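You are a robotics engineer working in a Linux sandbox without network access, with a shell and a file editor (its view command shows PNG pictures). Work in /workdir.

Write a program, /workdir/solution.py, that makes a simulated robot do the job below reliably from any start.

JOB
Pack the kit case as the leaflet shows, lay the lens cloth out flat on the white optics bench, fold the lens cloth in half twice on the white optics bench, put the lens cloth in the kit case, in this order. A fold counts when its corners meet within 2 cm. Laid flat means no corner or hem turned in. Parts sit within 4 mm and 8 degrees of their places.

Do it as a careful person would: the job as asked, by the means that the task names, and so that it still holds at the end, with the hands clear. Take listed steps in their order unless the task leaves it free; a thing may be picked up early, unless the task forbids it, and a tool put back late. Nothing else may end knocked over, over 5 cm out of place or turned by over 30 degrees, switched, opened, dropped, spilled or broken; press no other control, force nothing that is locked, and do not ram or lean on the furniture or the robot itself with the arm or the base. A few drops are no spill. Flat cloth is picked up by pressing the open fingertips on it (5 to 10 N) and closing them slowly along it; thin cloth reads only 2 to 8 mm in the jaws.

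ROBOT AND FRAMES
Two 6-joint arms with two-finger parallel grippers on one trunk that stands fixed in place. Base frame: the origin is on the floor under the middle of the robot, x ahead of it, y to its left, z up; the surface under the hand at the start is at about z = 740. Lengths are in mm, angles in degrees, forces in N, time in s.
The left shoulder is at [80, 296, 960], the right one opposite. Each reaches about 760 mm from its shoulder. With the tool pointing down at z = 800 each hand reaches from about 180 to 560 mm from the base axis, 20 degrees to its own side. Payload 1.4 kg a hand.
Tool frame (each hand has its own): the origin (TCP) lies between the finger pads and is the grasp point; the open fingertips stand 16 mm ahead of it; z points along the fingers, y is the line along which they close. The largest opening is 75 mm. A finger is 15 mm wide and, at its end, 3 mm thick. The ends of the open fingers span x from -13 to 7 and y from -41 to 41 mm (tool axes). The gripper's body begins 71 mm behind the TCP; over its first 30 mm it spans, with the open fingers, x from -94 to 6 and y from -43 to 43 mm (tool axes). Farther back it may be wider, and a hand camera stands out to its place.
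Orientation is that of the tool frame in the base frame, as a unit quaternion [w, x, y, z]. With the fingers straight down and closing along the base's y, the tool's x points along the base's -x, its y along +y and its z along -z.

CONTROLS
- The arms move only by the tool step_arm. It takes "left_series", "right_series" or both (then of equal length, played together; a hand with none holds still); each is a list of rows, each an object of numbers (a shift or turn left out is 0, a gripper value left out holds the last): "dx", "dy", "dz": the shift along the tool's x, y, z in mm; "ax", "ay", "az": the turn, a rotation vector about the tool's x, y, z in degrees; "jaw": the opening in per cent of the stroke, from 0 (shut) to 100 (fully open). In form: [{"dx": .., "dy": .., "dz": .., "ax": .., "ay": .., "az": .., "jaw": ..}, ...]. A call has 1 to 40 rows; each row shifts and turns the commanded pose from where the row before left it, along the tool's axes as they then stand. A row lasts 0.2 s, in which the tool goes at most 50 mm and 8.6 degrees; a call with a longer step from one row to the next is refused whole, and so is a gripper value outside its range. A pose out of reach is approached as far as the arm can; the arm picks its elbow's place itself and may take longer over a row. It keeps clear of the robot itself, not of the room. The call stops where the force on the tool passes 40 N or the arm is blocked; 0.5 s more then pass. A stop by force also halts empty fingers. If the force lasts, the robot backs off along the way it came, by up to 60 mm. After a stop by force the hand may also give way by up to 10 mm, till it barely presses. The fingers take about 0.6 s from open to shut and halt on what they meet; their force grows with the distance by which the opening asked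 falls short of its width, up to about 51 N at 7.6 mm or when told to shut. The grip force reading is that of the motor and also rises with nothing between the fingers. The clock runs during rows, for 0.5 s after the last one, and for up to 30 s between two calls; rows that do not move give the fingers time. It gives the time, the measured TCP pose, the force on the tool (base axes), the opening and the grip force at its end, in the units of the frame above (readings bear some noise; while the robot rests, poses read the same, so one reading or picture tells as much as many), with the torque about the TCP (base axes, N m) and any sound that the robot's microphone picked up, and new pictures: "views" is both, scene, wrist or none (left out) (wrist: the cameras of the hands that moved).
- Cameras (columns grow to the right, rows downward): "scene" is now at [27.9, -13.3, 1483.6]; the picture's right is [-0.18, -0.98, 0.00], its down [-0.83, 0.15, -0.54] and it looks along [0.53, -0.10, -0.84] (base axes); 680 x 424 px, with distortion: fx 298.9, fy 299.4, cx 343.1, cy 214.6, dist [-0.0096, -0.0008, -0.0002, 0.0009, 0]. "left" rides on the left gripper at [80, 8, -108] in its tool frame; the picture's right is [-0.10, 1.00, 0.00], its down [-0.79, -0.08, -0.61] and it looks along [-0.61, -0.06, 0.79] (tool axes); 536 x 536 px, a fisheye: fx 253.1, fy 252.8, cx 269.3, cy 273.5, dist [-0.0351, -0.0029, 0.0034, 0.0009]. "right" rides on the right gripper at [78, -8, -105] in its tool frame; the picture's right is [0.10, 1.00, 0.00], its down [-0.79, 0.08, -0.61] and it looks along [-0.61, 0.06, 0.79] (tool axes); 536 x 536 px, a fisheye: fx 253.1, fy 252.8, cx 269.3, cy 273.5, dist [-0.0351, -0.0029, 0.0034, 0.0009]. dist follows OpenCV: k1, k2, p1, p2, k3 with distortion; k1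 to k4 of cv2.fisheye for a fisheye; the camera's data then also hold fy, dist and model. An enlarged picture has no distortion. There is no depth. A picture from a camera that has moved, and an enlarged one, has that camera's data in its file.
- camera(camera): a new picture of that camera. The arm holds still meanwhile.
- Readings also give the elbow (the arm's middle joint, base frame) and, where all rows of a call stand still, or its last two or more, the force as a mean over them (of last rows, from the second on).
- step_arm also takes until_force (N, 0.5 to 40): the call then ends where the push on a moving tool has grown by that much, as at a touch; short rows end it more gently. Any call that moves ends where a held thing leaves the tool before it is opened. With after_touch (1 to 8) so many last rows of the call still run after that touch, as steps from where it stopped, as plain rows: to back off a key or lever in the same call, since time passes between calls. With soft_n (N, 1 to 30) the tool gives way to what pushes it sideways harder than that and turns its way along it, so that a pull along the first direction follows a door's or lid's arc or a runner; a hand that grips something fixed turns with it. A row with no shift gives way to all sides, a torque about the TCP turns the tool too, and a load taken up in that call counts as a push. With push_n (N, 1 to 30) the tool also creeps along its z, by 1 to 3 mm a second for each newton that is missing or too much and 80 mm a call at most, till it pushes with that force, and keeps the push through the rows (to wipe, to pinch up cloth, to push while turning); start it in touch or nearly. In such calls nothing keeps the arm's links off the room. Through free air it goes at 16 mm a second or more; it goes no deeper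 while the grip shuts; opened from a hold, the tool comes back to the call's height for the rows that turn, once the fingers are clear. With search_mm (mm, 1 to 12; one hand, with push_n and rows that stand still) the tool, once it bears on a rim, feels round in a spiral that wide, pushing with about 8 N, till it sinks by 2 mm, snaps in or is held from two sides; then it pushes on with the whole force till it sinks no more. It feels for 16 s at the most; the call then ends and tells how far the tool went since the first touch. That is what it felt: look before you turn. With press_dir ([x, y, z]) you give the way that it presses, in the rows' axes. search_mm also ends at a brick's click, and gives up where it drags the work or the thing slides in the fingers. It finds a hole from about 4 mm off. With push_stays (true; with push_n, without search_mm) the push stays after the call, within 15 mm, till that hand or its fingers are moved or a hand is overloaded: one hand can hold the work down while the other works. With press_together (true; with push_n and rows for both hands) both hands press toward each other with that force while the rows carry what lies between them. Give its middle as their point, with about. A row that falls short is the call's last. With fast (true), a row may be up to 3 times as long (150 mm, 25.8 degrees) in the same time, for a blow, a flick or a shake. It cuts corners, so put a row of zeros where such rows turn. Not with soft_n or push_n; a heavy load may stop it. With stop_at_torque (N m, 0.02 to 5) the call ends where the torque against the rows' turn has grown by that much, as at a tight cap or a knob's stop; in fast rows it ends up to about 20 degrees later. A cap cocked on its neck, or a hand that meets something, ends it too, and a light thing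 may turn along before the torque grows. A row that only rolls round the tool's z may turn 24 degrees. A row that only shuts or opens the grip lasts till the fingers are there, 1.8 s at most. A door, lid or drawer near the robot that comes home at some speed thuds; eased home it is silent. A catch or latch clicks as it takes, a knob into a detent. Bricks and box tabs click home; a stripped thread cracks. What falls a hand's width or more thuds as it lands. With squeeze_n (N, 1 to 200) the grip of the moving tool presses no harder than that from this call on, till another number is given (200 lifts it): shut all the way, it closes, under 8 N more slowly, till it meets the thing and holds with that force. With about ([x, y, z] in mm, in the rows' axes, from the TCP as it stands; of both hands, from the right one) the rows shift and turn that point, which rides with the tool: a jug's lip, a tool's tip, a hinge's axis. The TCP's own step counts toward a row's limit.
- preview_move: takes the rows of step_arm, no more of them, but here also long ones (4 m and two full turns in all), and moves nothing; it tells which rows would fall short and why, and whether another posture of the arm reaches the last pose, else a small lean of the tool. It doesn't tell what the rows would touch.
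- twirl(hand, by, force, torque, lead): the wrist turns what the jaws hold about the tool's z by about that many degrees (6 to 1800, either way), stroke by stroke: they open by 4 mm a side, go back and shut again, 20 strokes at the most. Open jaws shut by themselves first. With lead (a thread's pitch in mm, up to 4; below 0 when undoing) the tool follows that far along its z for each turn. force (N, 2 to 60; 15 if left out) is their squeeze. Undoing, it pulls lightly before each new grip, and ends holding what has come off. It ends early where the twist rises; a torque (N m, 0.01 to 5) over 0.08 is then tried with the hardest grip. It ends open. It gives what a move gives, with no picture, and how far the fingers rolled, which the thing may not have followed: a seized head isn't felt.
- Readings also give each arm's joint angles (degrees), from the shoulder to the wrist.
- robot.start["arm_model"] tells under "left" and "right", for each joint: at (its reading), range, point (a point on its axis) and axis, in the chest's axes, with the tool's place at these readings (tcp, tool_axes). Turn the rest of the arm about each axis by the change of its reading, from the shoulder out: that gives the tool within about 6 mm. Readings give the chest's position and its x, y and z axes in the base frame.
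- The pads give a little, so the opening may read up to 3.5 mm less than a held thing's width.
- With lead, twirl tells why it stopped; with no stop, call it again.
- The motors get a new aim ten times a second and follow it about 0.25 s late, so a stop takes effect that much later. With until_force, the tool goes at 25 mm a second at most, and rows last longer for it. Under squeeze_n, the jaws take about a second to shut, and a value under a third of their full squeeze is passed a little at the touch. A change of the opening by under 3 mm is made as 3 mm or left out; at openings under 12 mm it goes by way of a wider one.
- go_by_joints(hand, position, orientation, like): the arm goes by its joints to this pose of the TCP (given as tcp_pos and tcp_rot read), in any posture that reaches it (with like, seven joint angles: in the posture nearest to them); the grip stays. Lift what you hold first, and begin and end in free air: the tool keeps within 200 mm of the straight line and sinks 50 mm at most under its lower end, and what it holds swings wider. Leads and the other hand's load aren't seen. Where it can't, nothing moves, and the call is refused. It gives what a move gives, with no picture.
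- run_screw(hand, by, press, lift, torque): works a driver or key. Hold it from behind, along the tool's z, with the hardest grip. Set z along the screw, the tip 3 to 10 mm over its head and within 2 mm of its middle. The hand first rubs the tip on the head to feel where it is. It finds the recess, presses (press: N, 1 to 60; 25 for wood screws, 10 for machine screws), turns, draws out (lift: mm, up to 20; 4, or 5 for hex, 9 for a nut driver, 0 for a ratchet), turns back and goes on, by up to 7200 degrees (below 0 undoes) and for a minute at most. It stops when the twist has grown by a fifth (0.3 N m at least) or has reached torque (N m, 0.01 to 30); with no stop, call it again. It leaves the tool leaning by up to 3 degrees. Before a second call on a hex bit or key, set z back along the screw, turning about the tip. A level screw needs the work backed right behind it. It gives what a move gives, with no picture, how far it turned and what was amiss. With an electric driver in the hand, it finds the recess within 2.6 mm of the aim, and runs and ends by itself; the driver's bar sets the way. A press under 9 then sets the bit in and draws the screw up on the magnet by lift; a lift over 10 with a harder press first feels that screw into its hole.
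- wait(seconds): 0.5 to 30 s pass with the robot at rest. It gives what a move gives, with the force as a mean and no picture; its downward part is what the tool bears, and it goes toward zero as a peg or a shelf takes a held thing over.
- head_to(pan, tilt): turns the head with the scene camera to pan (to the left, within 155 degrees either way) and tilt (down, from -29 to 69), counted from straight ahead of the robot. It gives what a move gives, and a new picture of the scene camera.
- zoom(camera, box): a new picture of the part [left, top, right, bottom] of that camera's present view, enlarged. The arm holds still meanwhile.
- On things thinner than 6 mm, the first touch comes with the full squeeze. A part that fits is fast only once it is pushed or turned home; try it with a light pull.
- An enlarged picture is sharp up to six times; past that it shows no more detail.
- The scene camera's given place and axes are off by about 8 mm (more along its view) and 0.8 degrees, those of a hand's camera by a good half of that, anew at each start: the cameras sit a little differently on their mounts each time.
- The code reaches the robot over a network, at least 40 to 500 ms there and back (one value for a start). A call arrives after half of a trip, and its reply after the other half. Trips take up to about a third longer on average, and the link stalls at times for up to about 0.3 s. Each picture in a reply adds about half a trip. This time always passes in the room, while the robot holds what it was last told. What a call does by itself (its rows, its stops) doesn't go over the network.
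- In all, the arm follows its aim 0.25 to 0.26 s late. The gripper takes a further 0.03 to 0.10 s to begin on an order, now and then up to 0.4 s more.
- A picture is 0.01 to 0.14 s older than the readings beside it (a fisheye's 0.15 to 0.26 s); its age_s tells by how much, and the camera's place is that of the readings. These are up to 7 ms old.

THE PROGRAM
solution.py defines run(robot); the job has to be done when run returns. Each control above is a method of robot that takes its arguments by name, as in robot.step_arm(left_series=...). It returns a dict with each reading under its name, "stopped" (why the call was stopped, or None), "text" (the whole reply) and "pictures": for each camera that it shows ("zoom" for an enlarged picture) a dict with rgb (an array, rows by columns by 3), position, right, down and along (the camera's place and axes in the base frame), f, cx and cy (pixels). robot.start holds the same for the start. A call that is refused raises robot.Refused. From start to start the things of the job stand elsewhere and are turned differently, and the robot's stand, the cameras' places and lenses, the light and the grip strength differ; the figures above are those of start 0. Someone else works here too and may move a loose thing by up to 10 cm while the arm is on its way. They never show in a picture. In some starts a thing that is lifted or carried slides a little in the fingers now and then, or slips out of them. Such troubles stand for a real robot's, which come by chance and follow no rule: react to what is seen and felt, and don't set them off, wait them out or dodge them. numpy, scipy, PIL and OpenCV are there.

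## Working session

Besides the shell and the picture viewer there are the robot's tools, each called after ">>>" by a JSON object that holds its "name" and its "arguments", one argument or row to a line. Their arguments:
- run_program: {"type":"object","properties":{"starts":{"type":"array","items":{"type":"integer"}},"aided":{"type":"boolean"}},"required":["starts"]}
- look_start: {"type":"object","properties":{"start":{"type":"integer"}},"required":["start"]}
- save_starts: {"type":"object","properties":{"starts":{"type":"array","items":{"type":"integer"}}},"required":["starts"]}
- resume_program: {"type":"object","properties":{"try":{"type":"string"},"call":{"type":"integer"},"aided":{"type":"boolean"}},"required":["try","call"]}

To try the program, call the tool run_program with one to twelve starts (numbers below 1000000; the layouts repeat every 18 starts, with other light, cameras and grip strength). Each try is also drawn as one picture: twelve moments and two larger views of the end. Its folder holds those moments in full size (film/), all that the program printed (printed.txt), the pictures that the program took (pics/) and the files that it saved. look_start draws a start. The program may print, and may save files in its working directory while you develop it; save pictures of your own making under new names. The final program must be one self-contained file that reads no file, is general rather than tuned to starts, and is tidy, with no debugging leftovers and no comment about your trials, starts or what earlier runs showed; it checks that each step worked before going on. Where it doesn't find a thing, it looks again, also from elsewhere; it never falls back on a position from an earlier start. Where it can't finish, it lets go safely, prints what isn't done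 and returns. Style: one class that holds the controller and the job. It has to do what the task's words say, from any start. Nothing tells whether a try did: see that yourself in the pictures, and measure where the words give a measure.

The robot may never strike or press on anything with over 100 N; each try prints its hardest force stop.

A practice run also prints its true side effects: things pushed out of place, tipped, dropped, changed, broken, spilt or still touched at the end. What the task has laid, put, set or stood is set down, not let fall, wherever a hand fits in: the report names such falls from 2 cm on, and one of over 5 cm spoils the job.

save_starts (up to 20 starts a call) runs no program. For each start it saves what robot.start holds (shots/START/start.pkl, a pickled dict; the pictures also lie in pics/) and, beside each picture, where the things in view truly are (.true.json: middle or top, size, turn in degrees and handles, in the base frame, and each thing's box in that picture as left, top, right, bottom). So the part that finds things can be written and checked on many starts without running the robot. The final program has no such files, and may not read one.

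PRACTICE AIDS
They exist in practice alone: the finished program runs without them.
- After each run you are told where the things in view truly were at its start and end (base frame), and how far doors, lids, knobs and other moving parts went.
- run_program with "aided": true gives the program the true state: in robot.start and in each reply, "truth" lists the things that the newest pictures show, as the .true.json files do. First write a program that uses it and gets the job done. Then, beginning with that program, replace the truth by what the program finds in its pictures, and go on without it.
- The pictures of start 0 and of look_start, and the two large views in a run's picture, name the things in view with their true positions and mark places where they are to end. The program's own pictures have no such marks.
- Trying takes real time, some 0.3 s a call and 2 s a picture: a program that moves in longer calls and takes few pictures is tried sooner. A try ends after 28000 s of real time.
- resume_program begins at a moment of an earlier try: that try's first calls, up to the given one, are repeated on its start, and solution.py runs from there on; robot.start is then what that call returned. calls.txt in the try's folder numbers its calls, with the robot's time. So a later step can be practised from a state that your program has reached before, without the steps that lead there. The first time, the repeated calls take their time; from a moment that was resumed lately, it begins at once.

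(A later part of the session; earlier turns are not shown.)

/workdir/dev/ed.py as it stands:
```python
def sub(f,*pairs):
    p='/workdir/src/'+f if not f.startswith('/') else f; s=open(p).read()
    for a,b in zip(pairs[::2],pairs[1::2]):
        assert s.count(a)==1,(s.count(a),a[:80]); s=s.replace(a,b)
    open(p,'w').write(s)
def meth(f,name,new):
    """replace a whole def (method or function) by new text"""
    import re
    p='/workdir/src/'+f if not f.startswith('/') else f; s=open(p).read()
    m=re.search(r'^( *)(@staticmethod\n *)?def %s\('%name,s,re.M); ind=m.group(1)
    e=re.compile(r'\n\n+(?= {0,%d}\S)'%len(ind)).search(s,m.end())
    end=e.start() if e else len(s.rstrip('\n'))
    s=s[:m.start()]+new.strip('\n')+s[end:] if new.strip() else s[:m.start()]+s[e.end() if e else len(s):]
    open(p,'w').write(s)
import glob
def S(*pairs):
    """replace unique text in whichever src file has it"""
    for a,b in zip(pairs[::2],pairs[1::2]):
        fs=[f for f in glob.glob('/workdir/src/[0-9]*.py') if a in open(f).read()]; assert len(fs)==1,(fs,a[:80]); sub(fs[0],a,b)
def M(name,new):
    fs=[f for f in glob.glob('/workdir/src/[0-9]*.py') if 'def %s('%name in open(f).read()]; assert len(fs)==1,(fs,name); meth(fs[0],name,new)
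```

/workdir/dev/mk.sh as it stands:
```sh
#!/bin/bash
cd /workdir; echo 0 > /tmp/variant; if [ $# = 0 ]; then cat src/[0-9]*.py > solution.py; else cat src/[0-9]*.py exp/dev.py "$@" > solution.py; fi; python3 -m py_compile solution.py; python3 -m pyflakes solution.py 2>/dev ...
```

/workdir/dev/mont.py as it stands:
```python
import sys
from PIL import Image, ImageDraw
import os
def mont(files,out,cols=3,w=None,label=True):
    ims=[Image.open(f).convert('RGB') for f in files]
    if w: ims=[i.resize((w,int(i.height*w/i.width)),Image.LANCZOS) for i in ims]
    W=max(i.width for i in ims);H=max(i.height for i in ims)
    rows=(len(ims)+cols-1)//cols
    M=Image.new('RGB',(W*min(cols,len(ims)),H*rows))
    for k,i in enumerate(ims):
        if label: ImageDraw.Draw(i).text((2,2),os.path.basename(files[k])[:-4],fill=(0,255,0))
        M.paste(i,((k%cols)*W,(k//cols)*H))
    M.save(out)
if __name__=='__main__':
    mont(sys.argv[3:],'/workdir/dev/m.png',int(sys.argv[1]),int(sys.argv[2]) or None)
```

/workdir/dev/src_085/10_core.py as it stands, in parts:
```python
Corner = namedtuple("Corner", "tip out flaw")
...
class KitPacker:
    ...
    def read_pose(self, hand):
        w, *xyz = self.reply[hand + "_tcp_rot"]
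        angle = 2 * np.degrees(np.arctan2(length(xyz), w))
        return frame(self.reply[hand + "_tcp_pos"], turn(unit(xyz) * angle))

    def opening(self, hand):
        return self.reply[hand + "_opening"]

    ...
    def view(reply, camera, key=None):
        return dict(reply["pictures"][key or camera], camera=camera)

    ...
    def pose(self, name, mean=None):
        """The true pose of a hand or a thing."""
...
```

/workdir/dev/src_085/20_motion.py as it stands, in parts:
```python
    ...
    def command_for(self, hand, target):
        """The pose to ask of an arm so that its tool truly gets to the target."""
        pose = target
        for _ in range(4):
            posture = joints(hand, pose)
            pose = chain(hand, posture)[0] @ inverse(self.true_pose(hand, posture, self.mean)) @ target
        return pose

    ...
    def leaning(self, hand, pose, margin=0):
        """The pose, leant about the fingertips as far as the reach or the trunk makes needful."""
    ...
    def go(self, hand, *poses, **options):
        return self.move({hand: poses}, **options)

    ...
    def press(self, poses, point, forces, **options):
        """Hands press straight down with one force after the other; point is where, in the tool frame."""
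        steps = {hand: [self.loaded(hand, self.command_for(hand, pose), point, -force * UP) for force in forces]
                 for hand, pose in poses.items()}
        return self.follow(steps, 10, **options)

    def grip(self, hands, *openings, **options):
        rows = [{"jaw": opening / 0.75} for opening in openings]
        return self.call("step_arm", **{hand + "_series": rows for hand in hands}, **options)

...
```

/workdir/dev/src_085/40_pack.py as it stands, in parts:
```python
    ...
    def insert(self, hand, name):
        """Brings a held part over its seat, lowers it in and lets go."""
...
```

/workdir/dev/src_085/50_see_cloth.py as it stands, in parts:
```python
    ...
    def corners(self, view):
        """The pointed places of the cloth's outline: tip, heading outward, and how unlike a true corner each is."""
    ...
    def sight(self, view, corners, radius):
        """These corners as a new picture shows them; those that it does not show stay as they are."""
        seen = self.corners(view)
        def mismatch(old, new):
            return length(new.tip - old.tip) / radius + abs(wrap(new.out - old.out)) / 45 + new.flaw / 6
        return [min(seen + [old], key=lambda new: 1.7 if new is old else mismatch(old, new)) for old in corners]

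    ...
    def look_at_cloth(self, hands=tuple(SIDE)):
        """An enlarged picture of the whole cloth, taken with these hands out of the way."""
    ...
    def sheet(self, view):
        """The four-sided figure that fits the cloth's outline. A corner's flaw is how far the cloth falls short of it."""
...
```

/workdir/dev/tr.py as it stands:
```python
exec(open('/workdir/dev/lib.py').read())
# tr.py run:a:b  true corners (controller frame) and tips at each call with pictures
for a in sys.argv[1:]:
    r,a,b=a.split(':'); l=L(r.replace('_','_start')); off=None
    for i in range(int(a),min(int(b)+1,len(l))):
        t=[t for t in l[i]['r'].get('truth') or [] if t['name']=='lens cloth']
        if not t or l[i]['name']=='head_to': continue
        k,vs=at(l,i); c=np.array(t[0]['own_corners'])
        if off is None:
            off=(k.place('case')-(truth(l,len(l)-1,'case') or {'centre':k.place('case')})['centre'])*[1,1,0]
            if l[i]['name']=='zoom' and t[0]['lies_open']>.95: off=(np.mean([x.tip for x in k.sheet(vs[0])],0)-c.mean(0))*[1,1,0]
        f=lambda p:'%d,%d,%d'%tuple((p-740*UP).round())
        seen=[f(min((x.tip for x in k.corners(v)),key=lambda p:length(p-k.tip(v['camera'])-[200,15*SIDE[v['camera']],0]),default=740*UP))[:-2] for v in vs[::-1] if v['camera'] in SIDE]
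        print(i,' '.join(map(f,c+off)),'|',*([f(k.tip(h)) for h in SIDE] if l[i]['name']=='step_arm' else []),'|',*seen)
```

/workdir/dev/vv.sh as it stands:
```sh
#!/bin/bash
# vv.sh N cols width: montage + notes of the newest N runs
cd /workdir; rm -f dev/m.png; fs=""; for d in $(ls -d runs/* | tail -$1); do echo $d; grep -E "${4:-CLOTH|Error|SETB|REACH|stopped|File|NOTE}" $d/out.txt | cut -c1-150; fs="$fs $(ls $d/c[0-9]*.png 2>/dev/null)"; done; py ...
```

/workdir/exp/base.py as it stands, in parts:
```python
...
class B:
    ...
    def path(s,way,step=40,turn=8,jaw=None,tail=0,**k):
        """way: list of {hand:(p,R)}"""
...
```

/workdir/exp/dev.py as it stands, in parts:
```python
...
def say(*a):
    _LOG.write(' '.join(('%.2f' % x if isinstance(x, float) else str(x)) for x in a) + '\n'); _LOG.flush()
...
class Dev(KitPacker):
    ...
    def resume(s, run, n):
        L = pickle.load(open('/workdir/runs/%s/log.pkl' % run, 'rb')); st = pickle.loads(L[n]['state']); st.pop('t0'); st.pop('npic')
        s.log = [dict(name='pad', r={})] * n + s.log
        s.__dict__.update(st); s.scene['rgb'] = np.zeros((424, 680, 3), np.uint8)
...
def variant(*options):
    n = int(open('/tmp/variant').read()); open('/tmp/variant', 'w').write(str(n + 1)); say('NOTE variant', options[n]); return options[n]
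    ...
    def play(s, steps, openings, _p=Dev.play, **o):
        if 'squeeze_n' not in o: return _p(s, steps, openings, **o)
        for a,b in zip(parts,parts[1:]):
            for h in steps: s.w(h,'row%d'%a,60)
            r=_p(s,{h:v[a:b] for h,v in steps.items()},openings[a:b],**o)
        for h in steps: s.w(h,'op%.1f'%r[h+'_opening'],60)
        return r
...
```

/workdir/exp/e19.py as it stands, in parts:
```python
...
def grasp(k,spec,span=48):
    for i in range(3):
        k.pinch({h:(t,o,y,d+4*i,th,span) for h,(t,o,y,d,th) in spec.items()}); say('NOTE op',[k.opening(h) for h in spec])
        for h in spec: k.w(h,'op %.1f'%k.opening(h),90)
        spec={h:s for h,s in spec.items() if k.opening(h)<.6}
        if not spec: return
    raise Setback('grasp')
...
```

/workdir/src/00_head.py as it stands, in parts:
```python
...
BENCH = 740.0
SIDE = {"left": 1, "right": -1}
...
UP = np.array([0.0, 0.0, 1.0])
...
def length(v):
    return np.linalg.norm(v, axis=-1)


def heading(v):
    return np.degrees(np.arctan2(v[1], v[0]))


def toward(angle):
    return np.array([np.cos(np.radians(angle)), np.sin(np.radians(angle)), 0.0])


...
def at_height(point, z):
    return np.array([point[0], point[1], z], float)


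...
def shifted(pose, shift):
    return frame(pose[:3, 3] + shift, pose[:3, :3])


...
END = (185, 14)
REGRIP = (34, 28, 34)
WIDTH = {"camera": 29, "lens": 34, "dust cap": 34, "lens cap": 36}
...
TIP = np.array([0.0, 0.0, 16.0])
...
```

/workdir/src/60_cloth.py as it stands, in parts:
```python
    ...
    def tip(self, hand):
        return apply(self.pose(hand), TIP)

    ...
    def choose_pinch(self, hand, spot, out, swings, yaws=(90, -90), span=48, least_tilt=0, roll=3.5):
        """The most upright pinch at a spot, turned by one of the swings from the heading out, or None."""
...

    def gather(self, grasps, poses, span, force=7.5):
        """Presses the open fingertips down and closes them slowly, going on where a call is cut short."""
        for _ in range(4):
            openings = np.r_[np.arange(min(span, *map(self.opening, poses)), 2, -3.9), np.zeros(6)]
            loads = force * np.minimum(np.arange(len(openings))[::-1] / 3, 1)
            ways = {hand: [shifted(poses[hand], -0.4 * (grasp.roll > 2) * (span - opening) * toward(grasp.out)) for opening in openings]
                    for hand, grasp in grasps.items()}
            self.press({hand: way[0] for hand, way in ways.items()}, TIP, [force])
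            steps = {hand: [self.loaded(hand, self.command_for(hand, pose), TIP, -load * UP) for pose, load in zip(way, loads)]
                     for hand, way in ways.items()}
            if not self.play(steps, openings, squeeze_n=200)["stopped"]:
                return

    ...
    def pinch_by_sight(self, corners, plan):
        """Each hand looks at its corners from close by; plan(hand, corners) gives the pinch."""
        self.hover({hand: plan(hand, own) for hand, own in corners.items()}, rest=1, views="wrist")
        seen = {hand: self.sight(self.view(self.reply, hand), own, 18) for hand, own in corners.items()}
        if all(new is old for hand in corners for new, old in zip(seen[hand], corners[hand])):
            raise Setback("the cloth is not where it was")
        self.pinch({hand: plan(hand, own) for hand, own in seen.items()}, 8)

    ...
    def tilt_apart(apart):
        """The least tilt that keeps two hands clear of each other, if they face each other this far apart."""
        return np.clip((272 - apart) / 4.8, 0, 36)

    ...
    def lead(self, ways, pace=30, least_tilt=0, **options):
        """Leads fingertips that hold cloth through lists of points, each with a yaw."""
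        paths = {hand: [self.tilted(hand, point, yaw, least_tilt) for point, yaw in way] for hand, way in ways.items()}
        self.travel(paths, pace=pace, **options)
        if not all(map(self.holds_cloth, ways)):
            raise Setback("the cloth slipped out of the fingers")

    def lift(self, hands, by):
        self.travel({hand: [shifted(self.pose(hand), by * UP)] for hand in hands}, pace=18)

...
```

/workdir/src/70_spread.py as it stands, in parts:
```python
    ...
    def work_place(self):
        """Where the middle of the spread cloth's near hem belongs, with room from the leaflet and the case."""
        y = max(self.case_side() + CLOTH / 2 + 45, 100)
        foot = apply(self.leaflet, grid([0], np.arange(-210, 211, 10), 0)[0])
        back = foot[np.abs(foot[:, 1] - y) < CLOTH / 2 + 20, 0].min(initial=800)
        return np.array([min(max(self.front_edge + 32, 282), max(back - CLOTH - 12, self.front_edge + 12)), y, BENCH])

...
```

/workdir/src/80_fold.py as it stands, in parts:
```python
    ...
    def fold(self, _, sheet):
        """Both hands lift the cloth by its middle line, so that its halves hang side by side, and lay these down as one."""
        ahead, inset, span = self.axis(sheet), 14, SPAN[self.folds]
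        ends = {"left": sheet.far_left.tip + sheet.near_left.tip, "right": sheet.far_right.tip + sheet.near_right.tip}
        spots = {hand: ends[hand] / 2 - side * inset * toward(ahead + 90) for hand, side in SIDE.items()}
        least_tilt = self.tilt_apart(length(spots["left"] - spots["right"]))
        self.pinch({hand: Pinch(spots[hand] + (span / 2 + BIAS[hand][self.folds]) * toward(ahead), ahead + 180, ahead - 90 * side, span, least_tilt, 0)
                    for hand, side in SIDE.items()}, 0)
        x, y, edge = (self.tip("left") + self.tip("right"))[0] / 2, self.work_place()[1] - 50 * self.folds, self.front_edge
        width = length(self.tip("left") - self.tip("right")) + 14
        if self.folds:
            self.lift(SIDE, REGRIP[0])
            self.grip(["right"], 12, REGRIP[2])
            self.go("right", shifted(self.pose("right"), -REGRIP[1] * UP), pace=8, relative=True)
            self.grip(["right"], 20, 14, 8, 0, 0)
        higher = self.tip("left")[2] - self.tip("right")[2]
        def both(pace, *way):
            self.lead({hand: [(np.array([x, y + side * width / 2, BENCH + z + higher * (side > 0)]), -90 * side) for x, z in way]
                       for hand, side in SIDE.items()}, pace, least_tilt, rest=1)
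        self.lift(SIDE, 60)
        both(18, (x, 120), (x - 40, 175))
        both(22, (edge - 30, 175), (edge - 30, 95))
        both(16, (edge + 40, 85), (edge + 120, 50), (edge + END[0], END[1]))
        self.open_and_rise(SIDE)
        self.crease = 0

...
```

```bash
cd /workdir; dev/vv.sh 4 6 300 'FOLD|SETB|Error|REACH|E pinch|land|seen'
```

```text
runs/104_start2
NOTE land l [ 0.2 -1.1  1.1] r [1.4 1.8 3. ]
NOTE pinch 166 l [429 103 746] yaw -94 tilt 32 op 2.9 r [421 -11 748] yaw 87 tilt 33 op 2.0
CLOTH 181 open 0.27 sides [ 9 21 18 21] z [ 1  6 16  1] seen [153 150 166 146] 3 [ 2  5 13  2] x 320..485
FOLD2 top..bottom [[4, -2, 16], [-12, 7, 6], [-6, 3, 1], [12, -8, 1]] max 29
runs/105_start12
NOTE land l [ 0.2 -0.3  1.1] r [0.6 2.  2.6]
NOTE pinch 192 l [482 104 745] yaw -92 tilt 32 op 3.6 r [476  -9 747] yaw 88 tilt 33 op 2.6
CLOTH 207 open 0.34 sides [56 34 97 22] z [1 1 1 2] seen [175 183 110 141] 64 [1 2 0 3] x 318..530
FOLD2 top..bottom [[19, -48, 1], [-32, 34, 2], [-10, 30, 1], [24, -14, 1]] max 97
runs/106_start0
NOTE land l [ 0.3 -0.4  0.4] r [0.2 0.6 2.5]
NOTE pinch 263 l [421 135 745] yaw -95 tilt 33 op 3.1 r [408  22 751] yaw 85 tilt 33 op 4.8
CLOTH 278 open 0.30 sides [  6 107  29  78] z [1 1 8 1] seen [148 193  76 144] 81 [1 1 0 0] x 271..467
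FOLD2 top..bottom [[15, -30, 1], [-29, 35, 1], [-25, 40, 1], [39, -45, 8]] max 107
runs/107_start6
NOTE land l [ 1.1 -2.3  2.7] r [0.3 2.  2.6]
NOTE pinch 190 l [417  95 747] yaw -94 tilt 32 op 2.7 r [409 -21 747] yaw 87 tilt 32 op 4.6
CLOTH 205 open 0.28 sides [31 38  5 13] z [1 1 2 1] seen [149 151 162 143] 15 [2 3 4 2] x 310..473
FOLD2 top..bottom [[-9, 5, 2], [-13, 8, 1], [-3, 0, 1], [25, -13, 1]] max 43
```

View /workdir/dev/m.png

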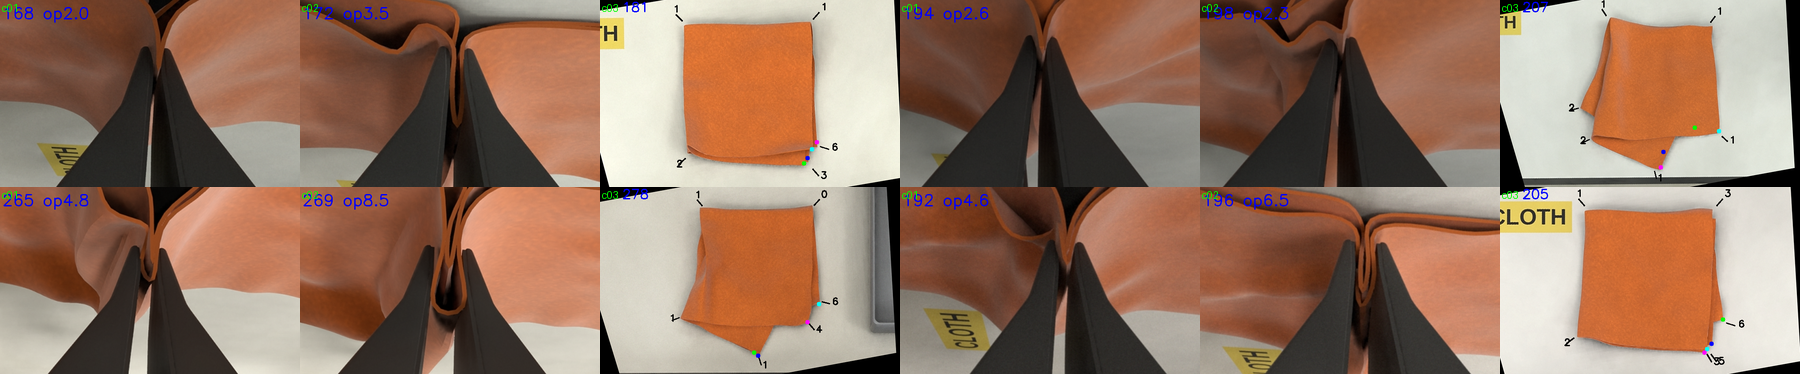

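```bash
cd /workdir
cat > exp/e45.py <<'E'
INS,DEPTH_,ROLL_,ZREL=16,32,4.5,10
def fold2(self,view,sheet):
    left,right=sheet[1:3]
    across=heading(left.tip-right.tip); tilt=self.tilt_apart(length(left.tip-right.tip)-2*INS)
    def plan(hand,corners):
        spot=corners[0].tip-INS*SIDE[hand]*toward(across)+DEPTH_*toward(across-90)
        return self.choose_pinch(hand,spot,across+90,(0,12,-12,24,-24),(90*SIDE[hand],),DEPTH_+18,tilt,ROLL_)
    self.pinch_by_sight({'left':[left],'right':[right]},plan)
    self.w('right','op%.1f'%self.opening('right'),90)
    (near,y,_),edge=self.work_place(),self.front_edge; y-=50; near=max(near,300)
    width=length(self.tip('left')-self.tip('right'))+12
    def both(pace,*way,**o): self.lead({h:[(np.array([x,y+s*width/2,BENCH+z]),-90*s) for x,z in way] for h,s in SIDE.items()},pace,tilt,rest=1,**o)
    self.lift(SIDE,50); both(24,(near+70,170),(near+50,290))
    both(22,(max(edge-35,190),285),(max(edge-35,190),200))
    both(18,(edge+110,140),(near+230,60)); both(16,(near+170,95),(near+130,98),views='wrist')
    self.wf(self.view(self.reply,'right'),'R'); keep=self.reply; self.cl('',[near+60,y,740],130); v=self.view(self.log[-1]['r'],'scene','zoom')
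    ends=self.sight(v,[Corner(np.array([near,y+s*72,BENCH+2]),s*135,0) for s in (1,-1)],40); say('NOTE ends',ends[0].tip,ends[1].tip)
    ahead=heading(ends[0].tip-ends[1].tip)-90
    def over(pace,*way,**o): self.lead({h:[(at_height(c.tip+(DEPTH_+dx)*toward(ahead)-s*(INS-5)*toward(ahead+90),BENCH+z),ahead-90*s) for dx,z in way] for (h,s),c in zip(SIDE.items(),ends)},pace,tilt,rest=1,**o)
    over(14,(50,80),(15,45),views='wrist'); self.wf(self.view(self.reply,'right'),'R')
    over(10,(-4,ZREL)); self.w('right','down',110); say('NOTE tips',self.tip('left'),self.tip('right'),np.array(self.T['lens cloth']['own_corners']).tolist())
    steps={}
    for hand in SIDE:
        lag=self.aim[hand][:3,3]-self.read_pose(hand)[:3,3]
        poses=[shifted(self.pose(hand),lag-shift*toward(ahead)+lift*UP) for shift,lift in ((6,0),(16,0),(22,0),(22,5),(22,25),(22,60))]
        steps[hand]=[self.command_for(hand,self.leaning(hand,pose)) for pose in poses]
    self.play(steps,[50])
KitPacker.fold=fold2
def main(k):
    run,n=variant(('099_start12',183),('098_start2',155),('100_start0',256),('101_start6',181)); k.resume(run,n)
    v=KitPacker.look_at_cloth(k); k.fold(v,k.sheet(v)); k.look_at_cloth()
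E
dev/mk.sh exp/e45.py
```

```text
(no output)
```

>>> {"name": "resume_program", "arguments": {
  "try": "099_start12",
  "call": 183,
  "aided": true
}}

```text
start 12: the program ran to its end; ended at 445 s after 22 calls; force stops 0; side effects: none; picture: runs/108_start12/film.png
truly, at the start (base frame, mm): vision camera middle [489.0, -26.0, 765.0], turned -128.0 degrees; camera lens middle [555.0, -95.0, 765.0], turned 78.0 degrees; dust cap middle [390.0, -163.0, 748.0], turned 20.0 degrees; lens cap middle [545.0, -181.0, 748.0], turned -34.0 degrees; lens cloth middle [534.0, 214.0, 762.0], its own corners [[513.0, 278.0, 741.0], [562.0, 211.0, 741.0], [588.0, 81.0, 741.0], [501.0, 222.0, 774.0]], 21% lying open; white optics bench top [605.0, -30.0, 740.0], turned -90.0 degrees; kit case top [460.0, -355.0, 744.0], turned -90.0 degrees; kit case middle [498.0, -355.0, 757.0], turned -90.0 degrees
truly, at the end (base frame, mm): vision camera middle [606.0, -301.0, 769.0], turned 180.0 degrees; camera lens middle [608.0, -409.0, 769.0], turned 51.0 degrees; dust cap middle [606.0, -301.0, 799.0], turned 7.0 degrees; lens cap middle [608.0, -409.0, 797.0], turned -62.0 degrees; lens cloth middle [401.0, 35.0, 745.0], its own corners [[319.0, -22.0, 741.0], [342.0, -55.0, 742.0], [356.0, -43.0, 744.0], [354.0, -41.0, 743.0]], 28% lying open; white optics bench top [605.0, -30.0, 740.0], turned -90.0 degrees; kit case top [460.0, -355.0, 744.0], turned -90.0 degrees; kit case middle [498.0, -355.0, 757.0], turned -90.0 degrees
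```

```bash
cd /workdir; dev/vv.sh 1 3 480 'FOLD|SETB|Error|REACH|NOTE|CLOTH'
```

```text
runs/108_start12
NOTE variant ('099_start12', 183)
NOTE land l [ 0.2 -0.5  2. ] r [1.1 0.5 0.9]
NOTE pinch 191 l [366 107 750] yaw -96 tilt 35 op 2.6 r [357   3 747] yaw 85 tilt 36 op 2.6
CLOTH 198  [[330, -20, 741], [352, -53, 743], [466, -21, 830], [465, -20, 830]] 0.33 844.00 sides [ 40. 147.   1. 162.] 
NOTE ends [328.8 107.2 742. ] [351.5 -52.1 742. ]
NOTE tips [365.8  90.  758.4] [383.9 -21.9 759. ] [[320.0, -22.0, 741.0], [342.0, -55.0, 743.0], [377.0, -39.0, 756.0], [375.0, -38.0, 756.0]]
CLOTH 205 open 0.28 sides [40 19  3 40] z [1 2 4 3] seen [155 164 156 147] 11 [3 3 8 1] x 324..498
FOLD2 top..bottom [[13, -3, 4], [11, -1, 3], [-24, 18, 1], [-1, -15, 2]] max 43
```

View /workdir/dev/m.png

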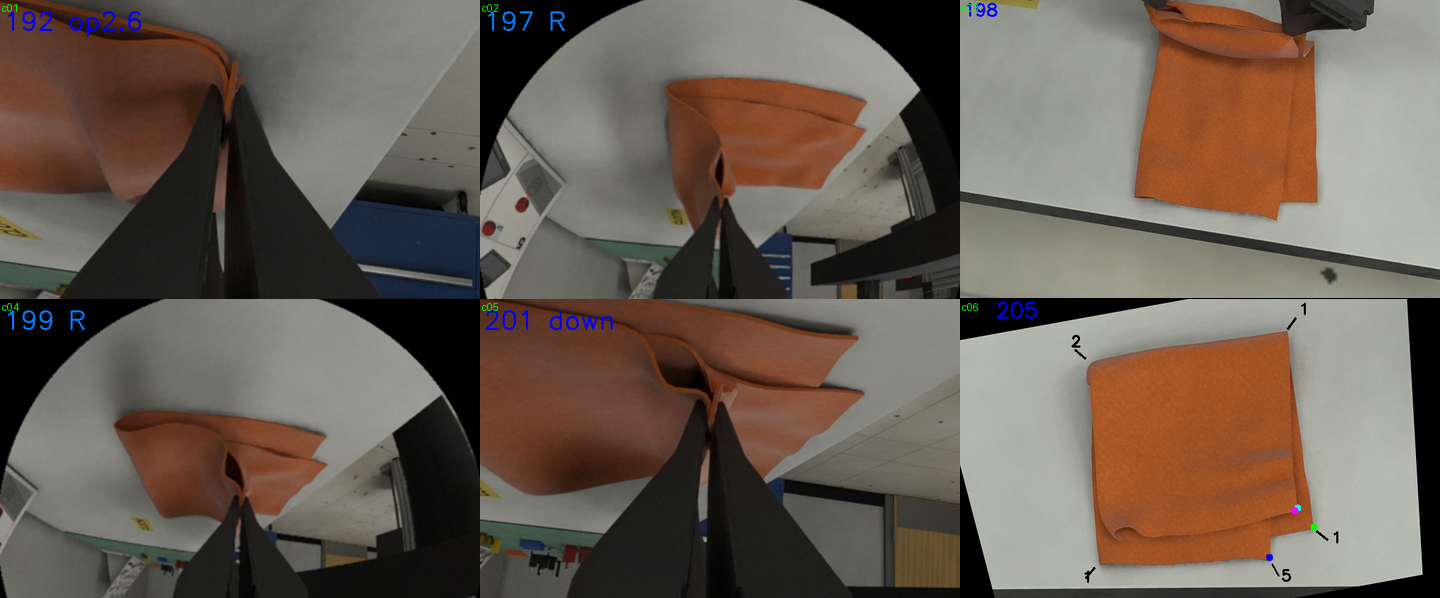

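```bash
cd /workdir; python3 dev/tr.py 108_12:184:200 | cut -c1-200
```

```text
185 628,-32,1 622,-33,2 328,-20,1 333,-19,1 | |
186 628,-32,1 622,-33,2 328,-20,1 333,-19,1 | 345,102,61 341,-3,65 | 633,-3 632,18
187 628,-32,1 622,-33,2 328,-20,1 333,-19,1 | 347,114,58 340,-1,62 |
188 628,-32,1 622,-33,2 328,-20,1 333,-19,1 | 349,114,29 340,3,33 |
189 628,-32,1 622,-33,2 328,-20,1 333,-20,1 | 348,113,6 337,-4,5 |
190 628,-32,1 622,-33,2 328,-20,1 333,-20,1 | 347,114,5 336,-4,5 |
191 619,-36,1 613,-37,2 356,-14,4 355,-13,4 | 366,107,10 357,3,7 |
192 619,-36,1 614,-37,2 356,-14,4 355,-13,4 | |
193 617,-37,1 611,-37,2 361,-9,53 360,-9,53 | 366,107,57 361,8,57 |
194 390,-16,2 410,-37,27 392,-20,287 391,-19,287 | 390,106,288 391,-5,291 |
195 269,-15,-85 262,-41,-61 273,-21,201 272,-20,201 | 273,104,203 273,-5,204 |
196 329,-19,1 351,-53,3 574,-16,69 573,-16,69 | 570,108,61 573,-1,73 |
197 330,-20,1 352,-53,3 465,-21,89 464,-21,89 | 469,107,96 465,-4,93 | 515,100 512,-32
198 330,-20,1 352,-53,3 466,-21,90 465,-20,90 | |
199 329,-20,1 352,-53,3 403,-36,46 402,-35,46 | 382,93,50 400,-21,50 | 505,-87 501,-24
200 330,-20,1 352,-53,3 387,-37,16 385,-36,16 | 366,90,18 384,-22,19 |
```

```bash
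cd /workdir; python3 - <<'E'
import sys; sys.path.insert(0,'dev')
from ed import *
S('poses, span, force=7.5):','poses, span):','''        for _ in range(4):
            openings =''','''        force = FORCE
        for _ in range(4):
            openings =''','-0.4 * (grasp.roll > 2)','-SLIDE * (grasp.roll > 0)','REGRIP = (34, 28, 34)','FORCE, SLIDE = 7.5, 0.4',
'''        if self.folds:
            self.lift(SIDE, REGRIP[0])
            self.grip(["right"], 12, REGRIP[2])
            self.go("right", shifted(self.pose("right"), -REGRIP[1] * UP), pace=8, relative=True)
            self.grip(["right"], 20, 14, 8, 0, 0)
        higher = self.tip("left")[2] - self.tip("right")[2]
''','',' + higher * (side > 0)','')
sub('/workdir/exp/e45.py',"run,n=variant(('099_start12',183),('098_start2',155),('100_start0',256),('101_start6',181)); k.resume(run,n)","run,n,g=variant(*CASES); globals().update(g); k.resume(run,n)",'DEPTH_+18','DEPTH_+14','(near+230,60)','(near+215,60)','(near+170,95),(near+130,98)','(near+165,88),(near+130,90)')
E
cat > exp/c.py <<'E'
A,B,C,D=('099_start12',183),('098_start2',155),('100_start0',256),('101_start6',181)
g=dict(DEPTH_=45,ROLL_=3,FORCE=12,SLIDE=0.5)
CASES=[A+(g,),B+(g,)]
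E
dev/mk.sh exp/e45.py exp/c.py
```

```text
(no output)
```

>>> {"name": "resume_program", "arguments": {
  "try": "099_start12",
  "call": 183,
  "aided": true
}}

```text
start 12: the program ran to its end; ended at 446 s after 22 calls; force stops 0; side effects: none; picture: runs/109_start12/film.png
truly, at the start (base frame, mm): vision camera middle [489.0, -26.0, 765.0], turned -128.0 degrees; camera lens middle [555.0, -95.0, 765.0], turned 78.0 degrees; dust cap middle [390.0, -163.0, 748.0], turned 20.0 degrees; lens cap middle [545.0, -181.0, 748.0], turned -34.0 degrees; lens cloth middle [534.0, 214.0, 762.0], its own corners [[513.0, 278.0, 741.0], [562.0, 211.0, 741.0], [588.0, 81.0, 741.0], [501.0, 222.0, 774.0]], 21% lying open; white optics bench top [605.0, -30.0, 740.0], turned -90.0 degrees; kit case top [460.0, -355.0, 744.0], turned -90.0 degrees; kit case middle [498.0, -355.0, 757.0], turned -90.0 degrees
truly, at the end (base frame, mm): vision camera middle [606.0, -301.0, 769.0], turned 180.0 degrees; camera lens middle [608.0, -409.0, 769.0], turned 51.0 degrees; dust cap middle [606.0, -301.0, 799.0], turned 7.0 degrees; lens cap middle [608.0, -409.0, 797.0], turned -62.0 degrees; lens cloth middle [404.0, 26.0, 746.0], its own corners [[320.0, -35.0, 741.0], [349.0, -65.0, 743.0], [352.0, -39.0, 749.0], [365.0, -38.0, 744.0]], 29% lying open; white optics bench top [605.0, -30.0, 740.0], turned -90.0 degrees; kit case top [460.0, -355.0, 744.0], turned -90.0 degrees; kit case middle [498.0, -355.0, 757.0], turned -90.0 degrees
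```

>>> {"name": "resume_program", "arguments": {
  "try": "098_start2",
  "call": 155,
  "aided": true
}}

```text
start 2: the program ran to its end; ended at 454 s after 22 calls; force stops 0; side effects: none; picture: runs/110_start2/film.png
truly, at the start (base frame, mm): vision camera middle [576.0, -184.0, 765.0], turned -124.0 degrees; camera lens middle [466.0, -75.0, 765.0], turned 121.0 degrees; dust cap middle [387.0, -229.0, 748.0], turned 40.0 degrees; lens cap middle [566.0, -73.0, 748.0], turned -89.0 degrees; lens cloth middle [431.0, 240.0, 763.0], its own corners [[408.0, 292.0, 741.0], [462.0, 242.0, 741.0], [488.0, 109.0, 741.0], [409.0, 245.0, 786.0]], 20% lying open; white optics bench top [555.0, -80.0, 740.0], turned -90.0 degrees; kit case top [410.0, -405.0, 744.0], turned -90.0 degrees; kit case middle [448.0, -405.0, 757.0], turned -90.0 degrees
truly, at the end (base frame, mm): vision camera middle [556.0, -351.0, 769.0], turned -180.0 degrees; camera lens middle [556.0, -458.0, 769.0], turned 76.0 degrees; dust cap middle [556.0, -351.0, 798.0], turned 26.0 degrees; lens cap middle [556.0, -458.0, 796.0], turned -134.0 degrees; lens cloth middle [352.0, 26.0, 746.0], its own corners [[262.0, -26.0, 741.0], [317.0, -48.0, 743.0], [300.0, -42.0, 771.0], [287.0, -62.0, 741.0]], 29% lying open; white optics bench top [555.0, -80.0, 740.0], turned -90.0 degrees; kit case top [410.0, -405.0, 744.0], turned -90.0 degrees; kit case middle [448.0, -405.0, 757.0], turned -90.0 degrees
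```

```bash
cd /workdir; dev/vv.sh 2 6 320 'FOLD|SETB|Error|REACH|NOTE [lpte]|CLOTH'; python3 dev/tr.py 109_12:190:197 110_2:162:169| cut -c1-100
```

```text
runs/109_start12
NOTE land l [ 1.1 -0.7  2.2] r [-0.   1.4  1.1]
NOTE pinch 191 l [383 110 748] yaw -96 tilt 35 op 4.3 r [372  -1 747] yaw 85 tilt 36 op 4.0
CLOTH 198  [[334, -32, 741], [360, -62, 743], [471, -24, 828], [472, -22, 826]] 0.33 845.00 sides [ 40. 145.   3. 162.] 
NOTE ends [333.6  98.5 742. ] [333.1 -31.1 742. ]
NOTE tips [378.   87.8 751.7] [382.1 -13.6 756.5] [[322.0, -34.0, 741.0], [349.0, -64.0, 743.0], [372.0, -33.0, 755.0], [373.0, -32.0, 752.0]]
CLOTH 205 open 0.29 sides [42 27 14 45] z [1 3 9 4] seen [162 160 153 150] 12 [ 1  0 12  2] x 328..495
FOLD2 top..bottom [[6, 5, 9], [18, 6, 4], [-26, 9, 1], [2, -21, 3]] max 45
runs/110_start2
NOTE land l [ 1.1 -1.3  1.1] r [-0.9  1.2  1.3]
NOTE pinch 163 l [325 109 748] yaw -96 tilt 34 op 4.1 r [313  -1 748] yaw 84 tilt 34 op 2.9
CLOTH 170  [[277, -20, 741], [434, -24, 822], [436, -18, 862], [302, -56, 741]] 0.34 862.00 sides [177.  40. 185.  44.] 
NOTE ends [277.9 106.2 742. ] [299.1 -55.5 742. ]
NOTE tips [323.7  91.  755.2] [341.5 -29.4 755.6] [[266.0, -26.0, 741.0], [337.0, -48.0, 751.0], [337.0, -41.0, 790.0], [292.0, -62.0, 741.0]]
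CLOTH 177 open 0.29 sides [59 33 38 44] z [ 1  3 31  1] seen [163 165 149 150] 19 [1 3 2 2] x 268..443
FOLD2 top..bottom [[8, 2, 31], [26, -4, 3], [-30, 18, 1], [-4, -18, 1]] max 59
190 628,-32,1 622,-33,2 329,-21,1 334,-20,1 | 355,116,4 342,-6,5 |
191 623,-34,1 617,-35,2 369,-17,5 371,-15,3 | 383,110,8 372,-1,7 |
192 623,-34,1 617,-35,2 369,-17,5 371,-15,3 | |
193 622,-34,1 616,-35,2 374,-14,55 375,-13,53 | 381,110,55 376,3,58 |
194 402,-26,18 425,-57,47 390,-24,287 391,-23,286 | 391,108,290 390,-9,290 |
195 265,-31,-70 268,-54,-45 273,-23,201 274,-21,199 | 272,108,203 275,-7,203 |
196 334,-32,1 360,-62,3 560,-20,74 562,-19,73 | 555,110,62 559,-5,74 |
197 334,-32,1 360,-62,3 471,-24,88 472,-22,86 | 468,109,89 471,-6,90 | 330,93 514,-41
162 571,-38,5 274,-15,1 277,-16,13 567,-39,9 | 302,116,4 286,-4,4 |
163 558,-43,5 315,-13,4 316,-9,46 552,-46,8 | 325,109,8 313,-1,8 |
164 558,-43,5 315,-13,4 316,-9,46 552,-46,8 | |
165 558,-43,5 317,-12,50 317,-8,92 552,-46,8 | 322,109,54 314,1,55 |
166 354,-23,11 356,-23,281 358,-17,321 351,-51,35 | 349,110,287 352,-9,286 |
167 199,-27,-71 225,-20,197 226,-13,237 199,-41,-49 | 220,108,201 221,-8,202 |
168 277,-20,1 518,-24,56 520,-18,96 303,-56,1 | 513,110,60 515,-9,61 |
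169 277,-20,1 434,-24,82 436,-18,122 302,-56,1 | 428,109,87 430,-9,88 | 469,110 471,-34
```

View /workdir/dev/m.png

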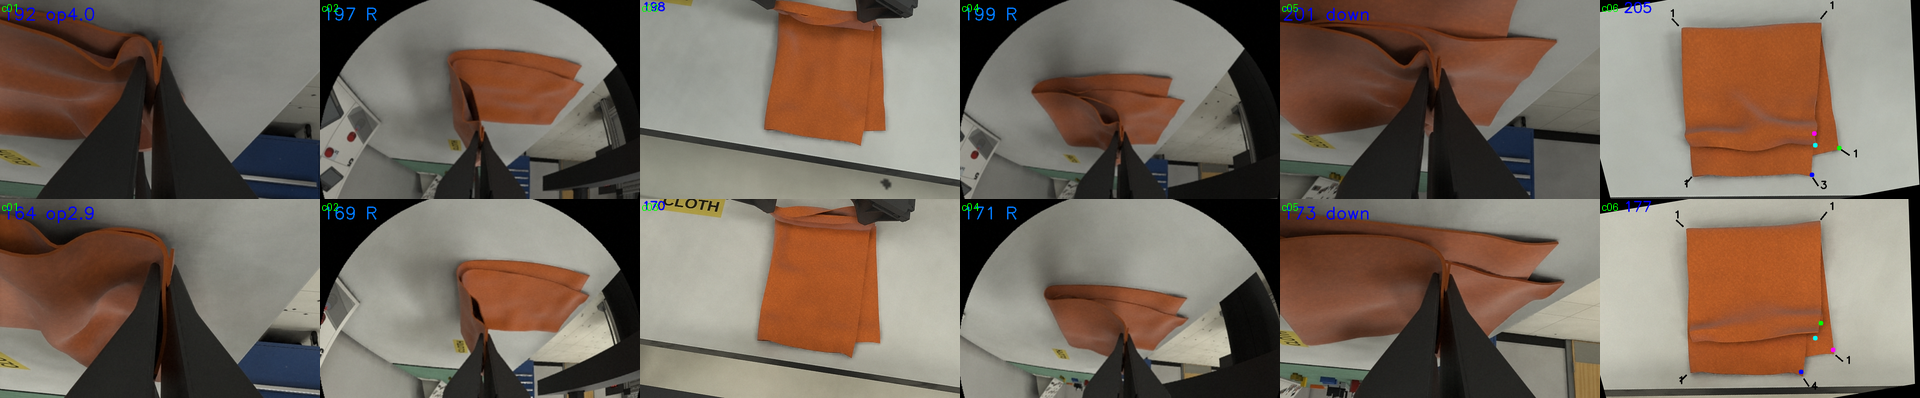

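```bash
cd /workdir; cat > exp/e46.py <<'E'
def gather(self,grasps,poses,span):
    self.press(poses,TIP,[FORCE])
    self.grip(poses,*np.r_[np.arange(span,2,-3.9),0,0,0],squeeze_n=SQ)
    self.w('right','op%.1f'%self.opening('right'),70); c=np.array(self.T['lens cloth']['own_corners']); say('NOTE',length(c-np.roll(c,1,0)),self.reply['right_contact_force'],self.reply['right_wrist_torque'])
    self.press(poses,TIP,[FORCE/2,0])
KitPacker.gather=gather
def g(s,*a,_f=Dev.lift,**o):
    r=_f(s,*a,**o)
    if a[1]==60: keep=s.reply; s.w('right','op%.1f'%s.opening('right'),70); s.reply=keep
Dev.lift=g
def main(k):
    run,n,g=variant(*CASES); globals().update(g); k.resume(run,n)
    v=KitPacker.look_at_cloth(k); k.fold(v,k.sheet(v)); k.look_at_cloth()
E
cat > exp/c.py <<'E'
A,B,C,D=('099_start12',183),('098_start2',155),('100_start0',256),('101_start6',181)
CASES=[A+(dict(FORCE=18,SQ=200),),A+(dict(FORCE=14,SQ=14),)]
E
dev/mk.sh exp/e46.py exp/c.py
```

```text
(no output)
```

>>> {"name": "resume_program", "arguments": {
  "try": "099_start12",
  "call": 183,
  "aided": true
}}

```text
start 12: the program ran to its end; ended at 446 s after 19 calls; force stops 0; side effects: none; picture: runs/111_start12/film.png
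truly, at the start (base frame, mm): vision camera middle [489.0, -26.0, 765.0], turned -128.0 degrees; camera lens middle [555.0, -95.0, 765.0], turned 78.0 degrees; dust cap middle [390.0, -163.0, 748.0], turned 20.0 degrees; lens cap middle [545.0, -181.0, 748.0], turned -34.0 degrees; lens cloth middle [534.0, 214.0, 762.0], its own corners [[513.0, 278.0, 741.0], [562.0, 211.0, 741.0], [588.0, 81.0, 741.0], [501.0, 222.0, 774.0]], 21% lying open; white optics bench top [605.0, -30.0, 740.0], turned -90.0 degrees; kit case top [460.0, -355.0, 744.0], turned -90.0 degrees; kit case middle [498.0, -355.0, 757.0], turned -90.0 degrees
truly, at the end (base frame, mm): vision camera middle [606.0, -301.0, 769.0], turned 180.0 degrees; camera lens middle [608.0, -409.0, 769.0], turned 51.0 degrees; dust cap middle [606.0, -301.0, 799.0], turned 7.0 degrees; lens cap middle [608.0, -409.0, 797.0], turned -62.0 degrees; lens cloth middle [420.0, 61.0, 745.0], its own corners [[321.0, 57.0, 741.0], [374.0, -15.0, 741.0], [365.0, -39.0, 741.0], [299.0, 64.0, 742.0]], 35% lying open; white optics bench top [605.0, -30.0, 740.0], turned -90.0 degrees; kit case top [460.0, -355.0, 744.0], turned -90.0 degrees; kit case middle [498.0, -355.0, 757.0], turned -90.0 degrees
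```

>>> {"name": "resume_program", "arguments": {
  "try": "099_start12",
  "call": 183,
  "aided": true
}}

```text
start 12: the program ran to its end; ended at 479 s after 27 calls; force stops 0; side effects: none; picture: runs/112_start12/film.png
truly, at the start (base frame, mm): vision camera middle [489.0, -26.0, 765.0], turned -128.0 degrees; camera lens middle [555.0, -95.0, 765.0], turned 78.0 degrees; dust cap middle [390.0, -163.0, 748.0], turned 20.0 degrees; lens cap middle [545.0, -181.0, 748.0], turned -34.0 degrees; lens cloth middle [534.0, 214.0, 762.0], its own corners [[513.0, 278.0, 741.0], [562.0, 211.0, 741.0], [588.0, 81.0, 741.0], [501.0, 222.0, 774.0]], 21% lying open; white optics bench top [605.0, -30.0, 740.0], turned -90.0 degrees; kit case top [460.0, -355.0, 744.0], turned -90.0 degrees; kit case middle [498.0, -355.0, 757.0], turned -90.0 degrees
truly, at the end (base frame, mm): vision camera middle [606.0, -301.0, 769.0], turned 180.0 degrees; camera lens middle [608.0, -409.0, 769.0], turned 51.0 degrees; dust cap middle [606.0, -301.0, 799.0], turned 7.0 degrees; lens cap middle [608.0, -409.0, 797.0], turned -62.0 degrees; lens cloth middle [479.0, 48.0, 757.0], its own corners [[399.0, 18.0, 748.0], [475.0, -23.0, 741.0], [413.0, 3.0, 741.0], [374.0, 82.0, 743.0]], 25% lying open; white optics bench top [605.0, -30.0, 740.0], turned -90.0 degrees; kit case top [460.0, -355.0, 744.0], turned -90.0 degrees; kit case middle [498.0, -355.0, 757.0], turned -90.0 degrees
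```

```bash
cd /workdir; dev/vv.sh 2 3 400 'FOLD|SETB|Error|REACH|NOTE|CLOTH|stopped'
```

```text
runs/111_start12
NOTE variant ('099_start12', 183, {'FORCE': 18, 'SQ': 200})
NOTE land l [ 1.9 -0.3  2.4] r [0.9 3.1 2.6]
NOTE [255.2   5.4 257.2   7.1] [-2.4, -1.9, 18.7] [0.09, -0.07, 0.03]
NOTE pinch 192 l [484 104 745] yaw -92 tilt 33 op 2.6 r [479  -6 748] yaw 88 tilt 34 op 2.3
CLOTH 202 open 0.35 sides [ 89  26 122  23] z [1 1 1 2] seen [179 187 123 132] 61 [2 3 1 1] x 306..522
FOLD2 top..bottom [[25, -56, 1], [-41, 47, 2], [-19, 40, 1], [34, -32, 1]] max 122
runs/112_start12
NOTE variant ('099_start12', 183, {'FORCE': 14, 'SQ': 14})
NOTE land l [0.7 0.3 1. ] r [1.5 1.8 2.9]
190 t422/44 l [484.5 109.7 758. ] yaw -92 tilt 33 F [-2  1  2] op 10.6 squee=14  stopped in row 10 (right hand): the held thing left the tool 
190 t422/44 r [479.1 -13.6 761.6] yaw 88 tilt 34 F [2 1 0] op 13.5 squee=14  stopped in row 10 (right hand): the held thing left the tool 
NOTE [272.1   6.4 272.1   6. ] [2.1, 1.2, 0.2] [0.01, 0.01, -0.01]
NOTE land l [15.  -9.7  0.3] r [14.5 14.4  2.1]
NOTE [280.5  15.  268.2   3.2] [0.6, -0.2, 1.1] [-0.03, -0.01, -0.03]
NOTE pinch 200 l [515  84 789] yaw -92 tilt 39 op 4.0 r [501  15 803] yaw 88 tilt 41 op 2.3
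CLOTH 210 open 0.25 sides [87 67 88 69] z [8 1 1 3] seen [159 139 162  88] 52 [2 1 9 8] x 383..594
FOLD2 top..bottom [[-2, -17, 1], [-41, 62, 3], [-16, -2, 8], [60, -43, 1]] max 146
```

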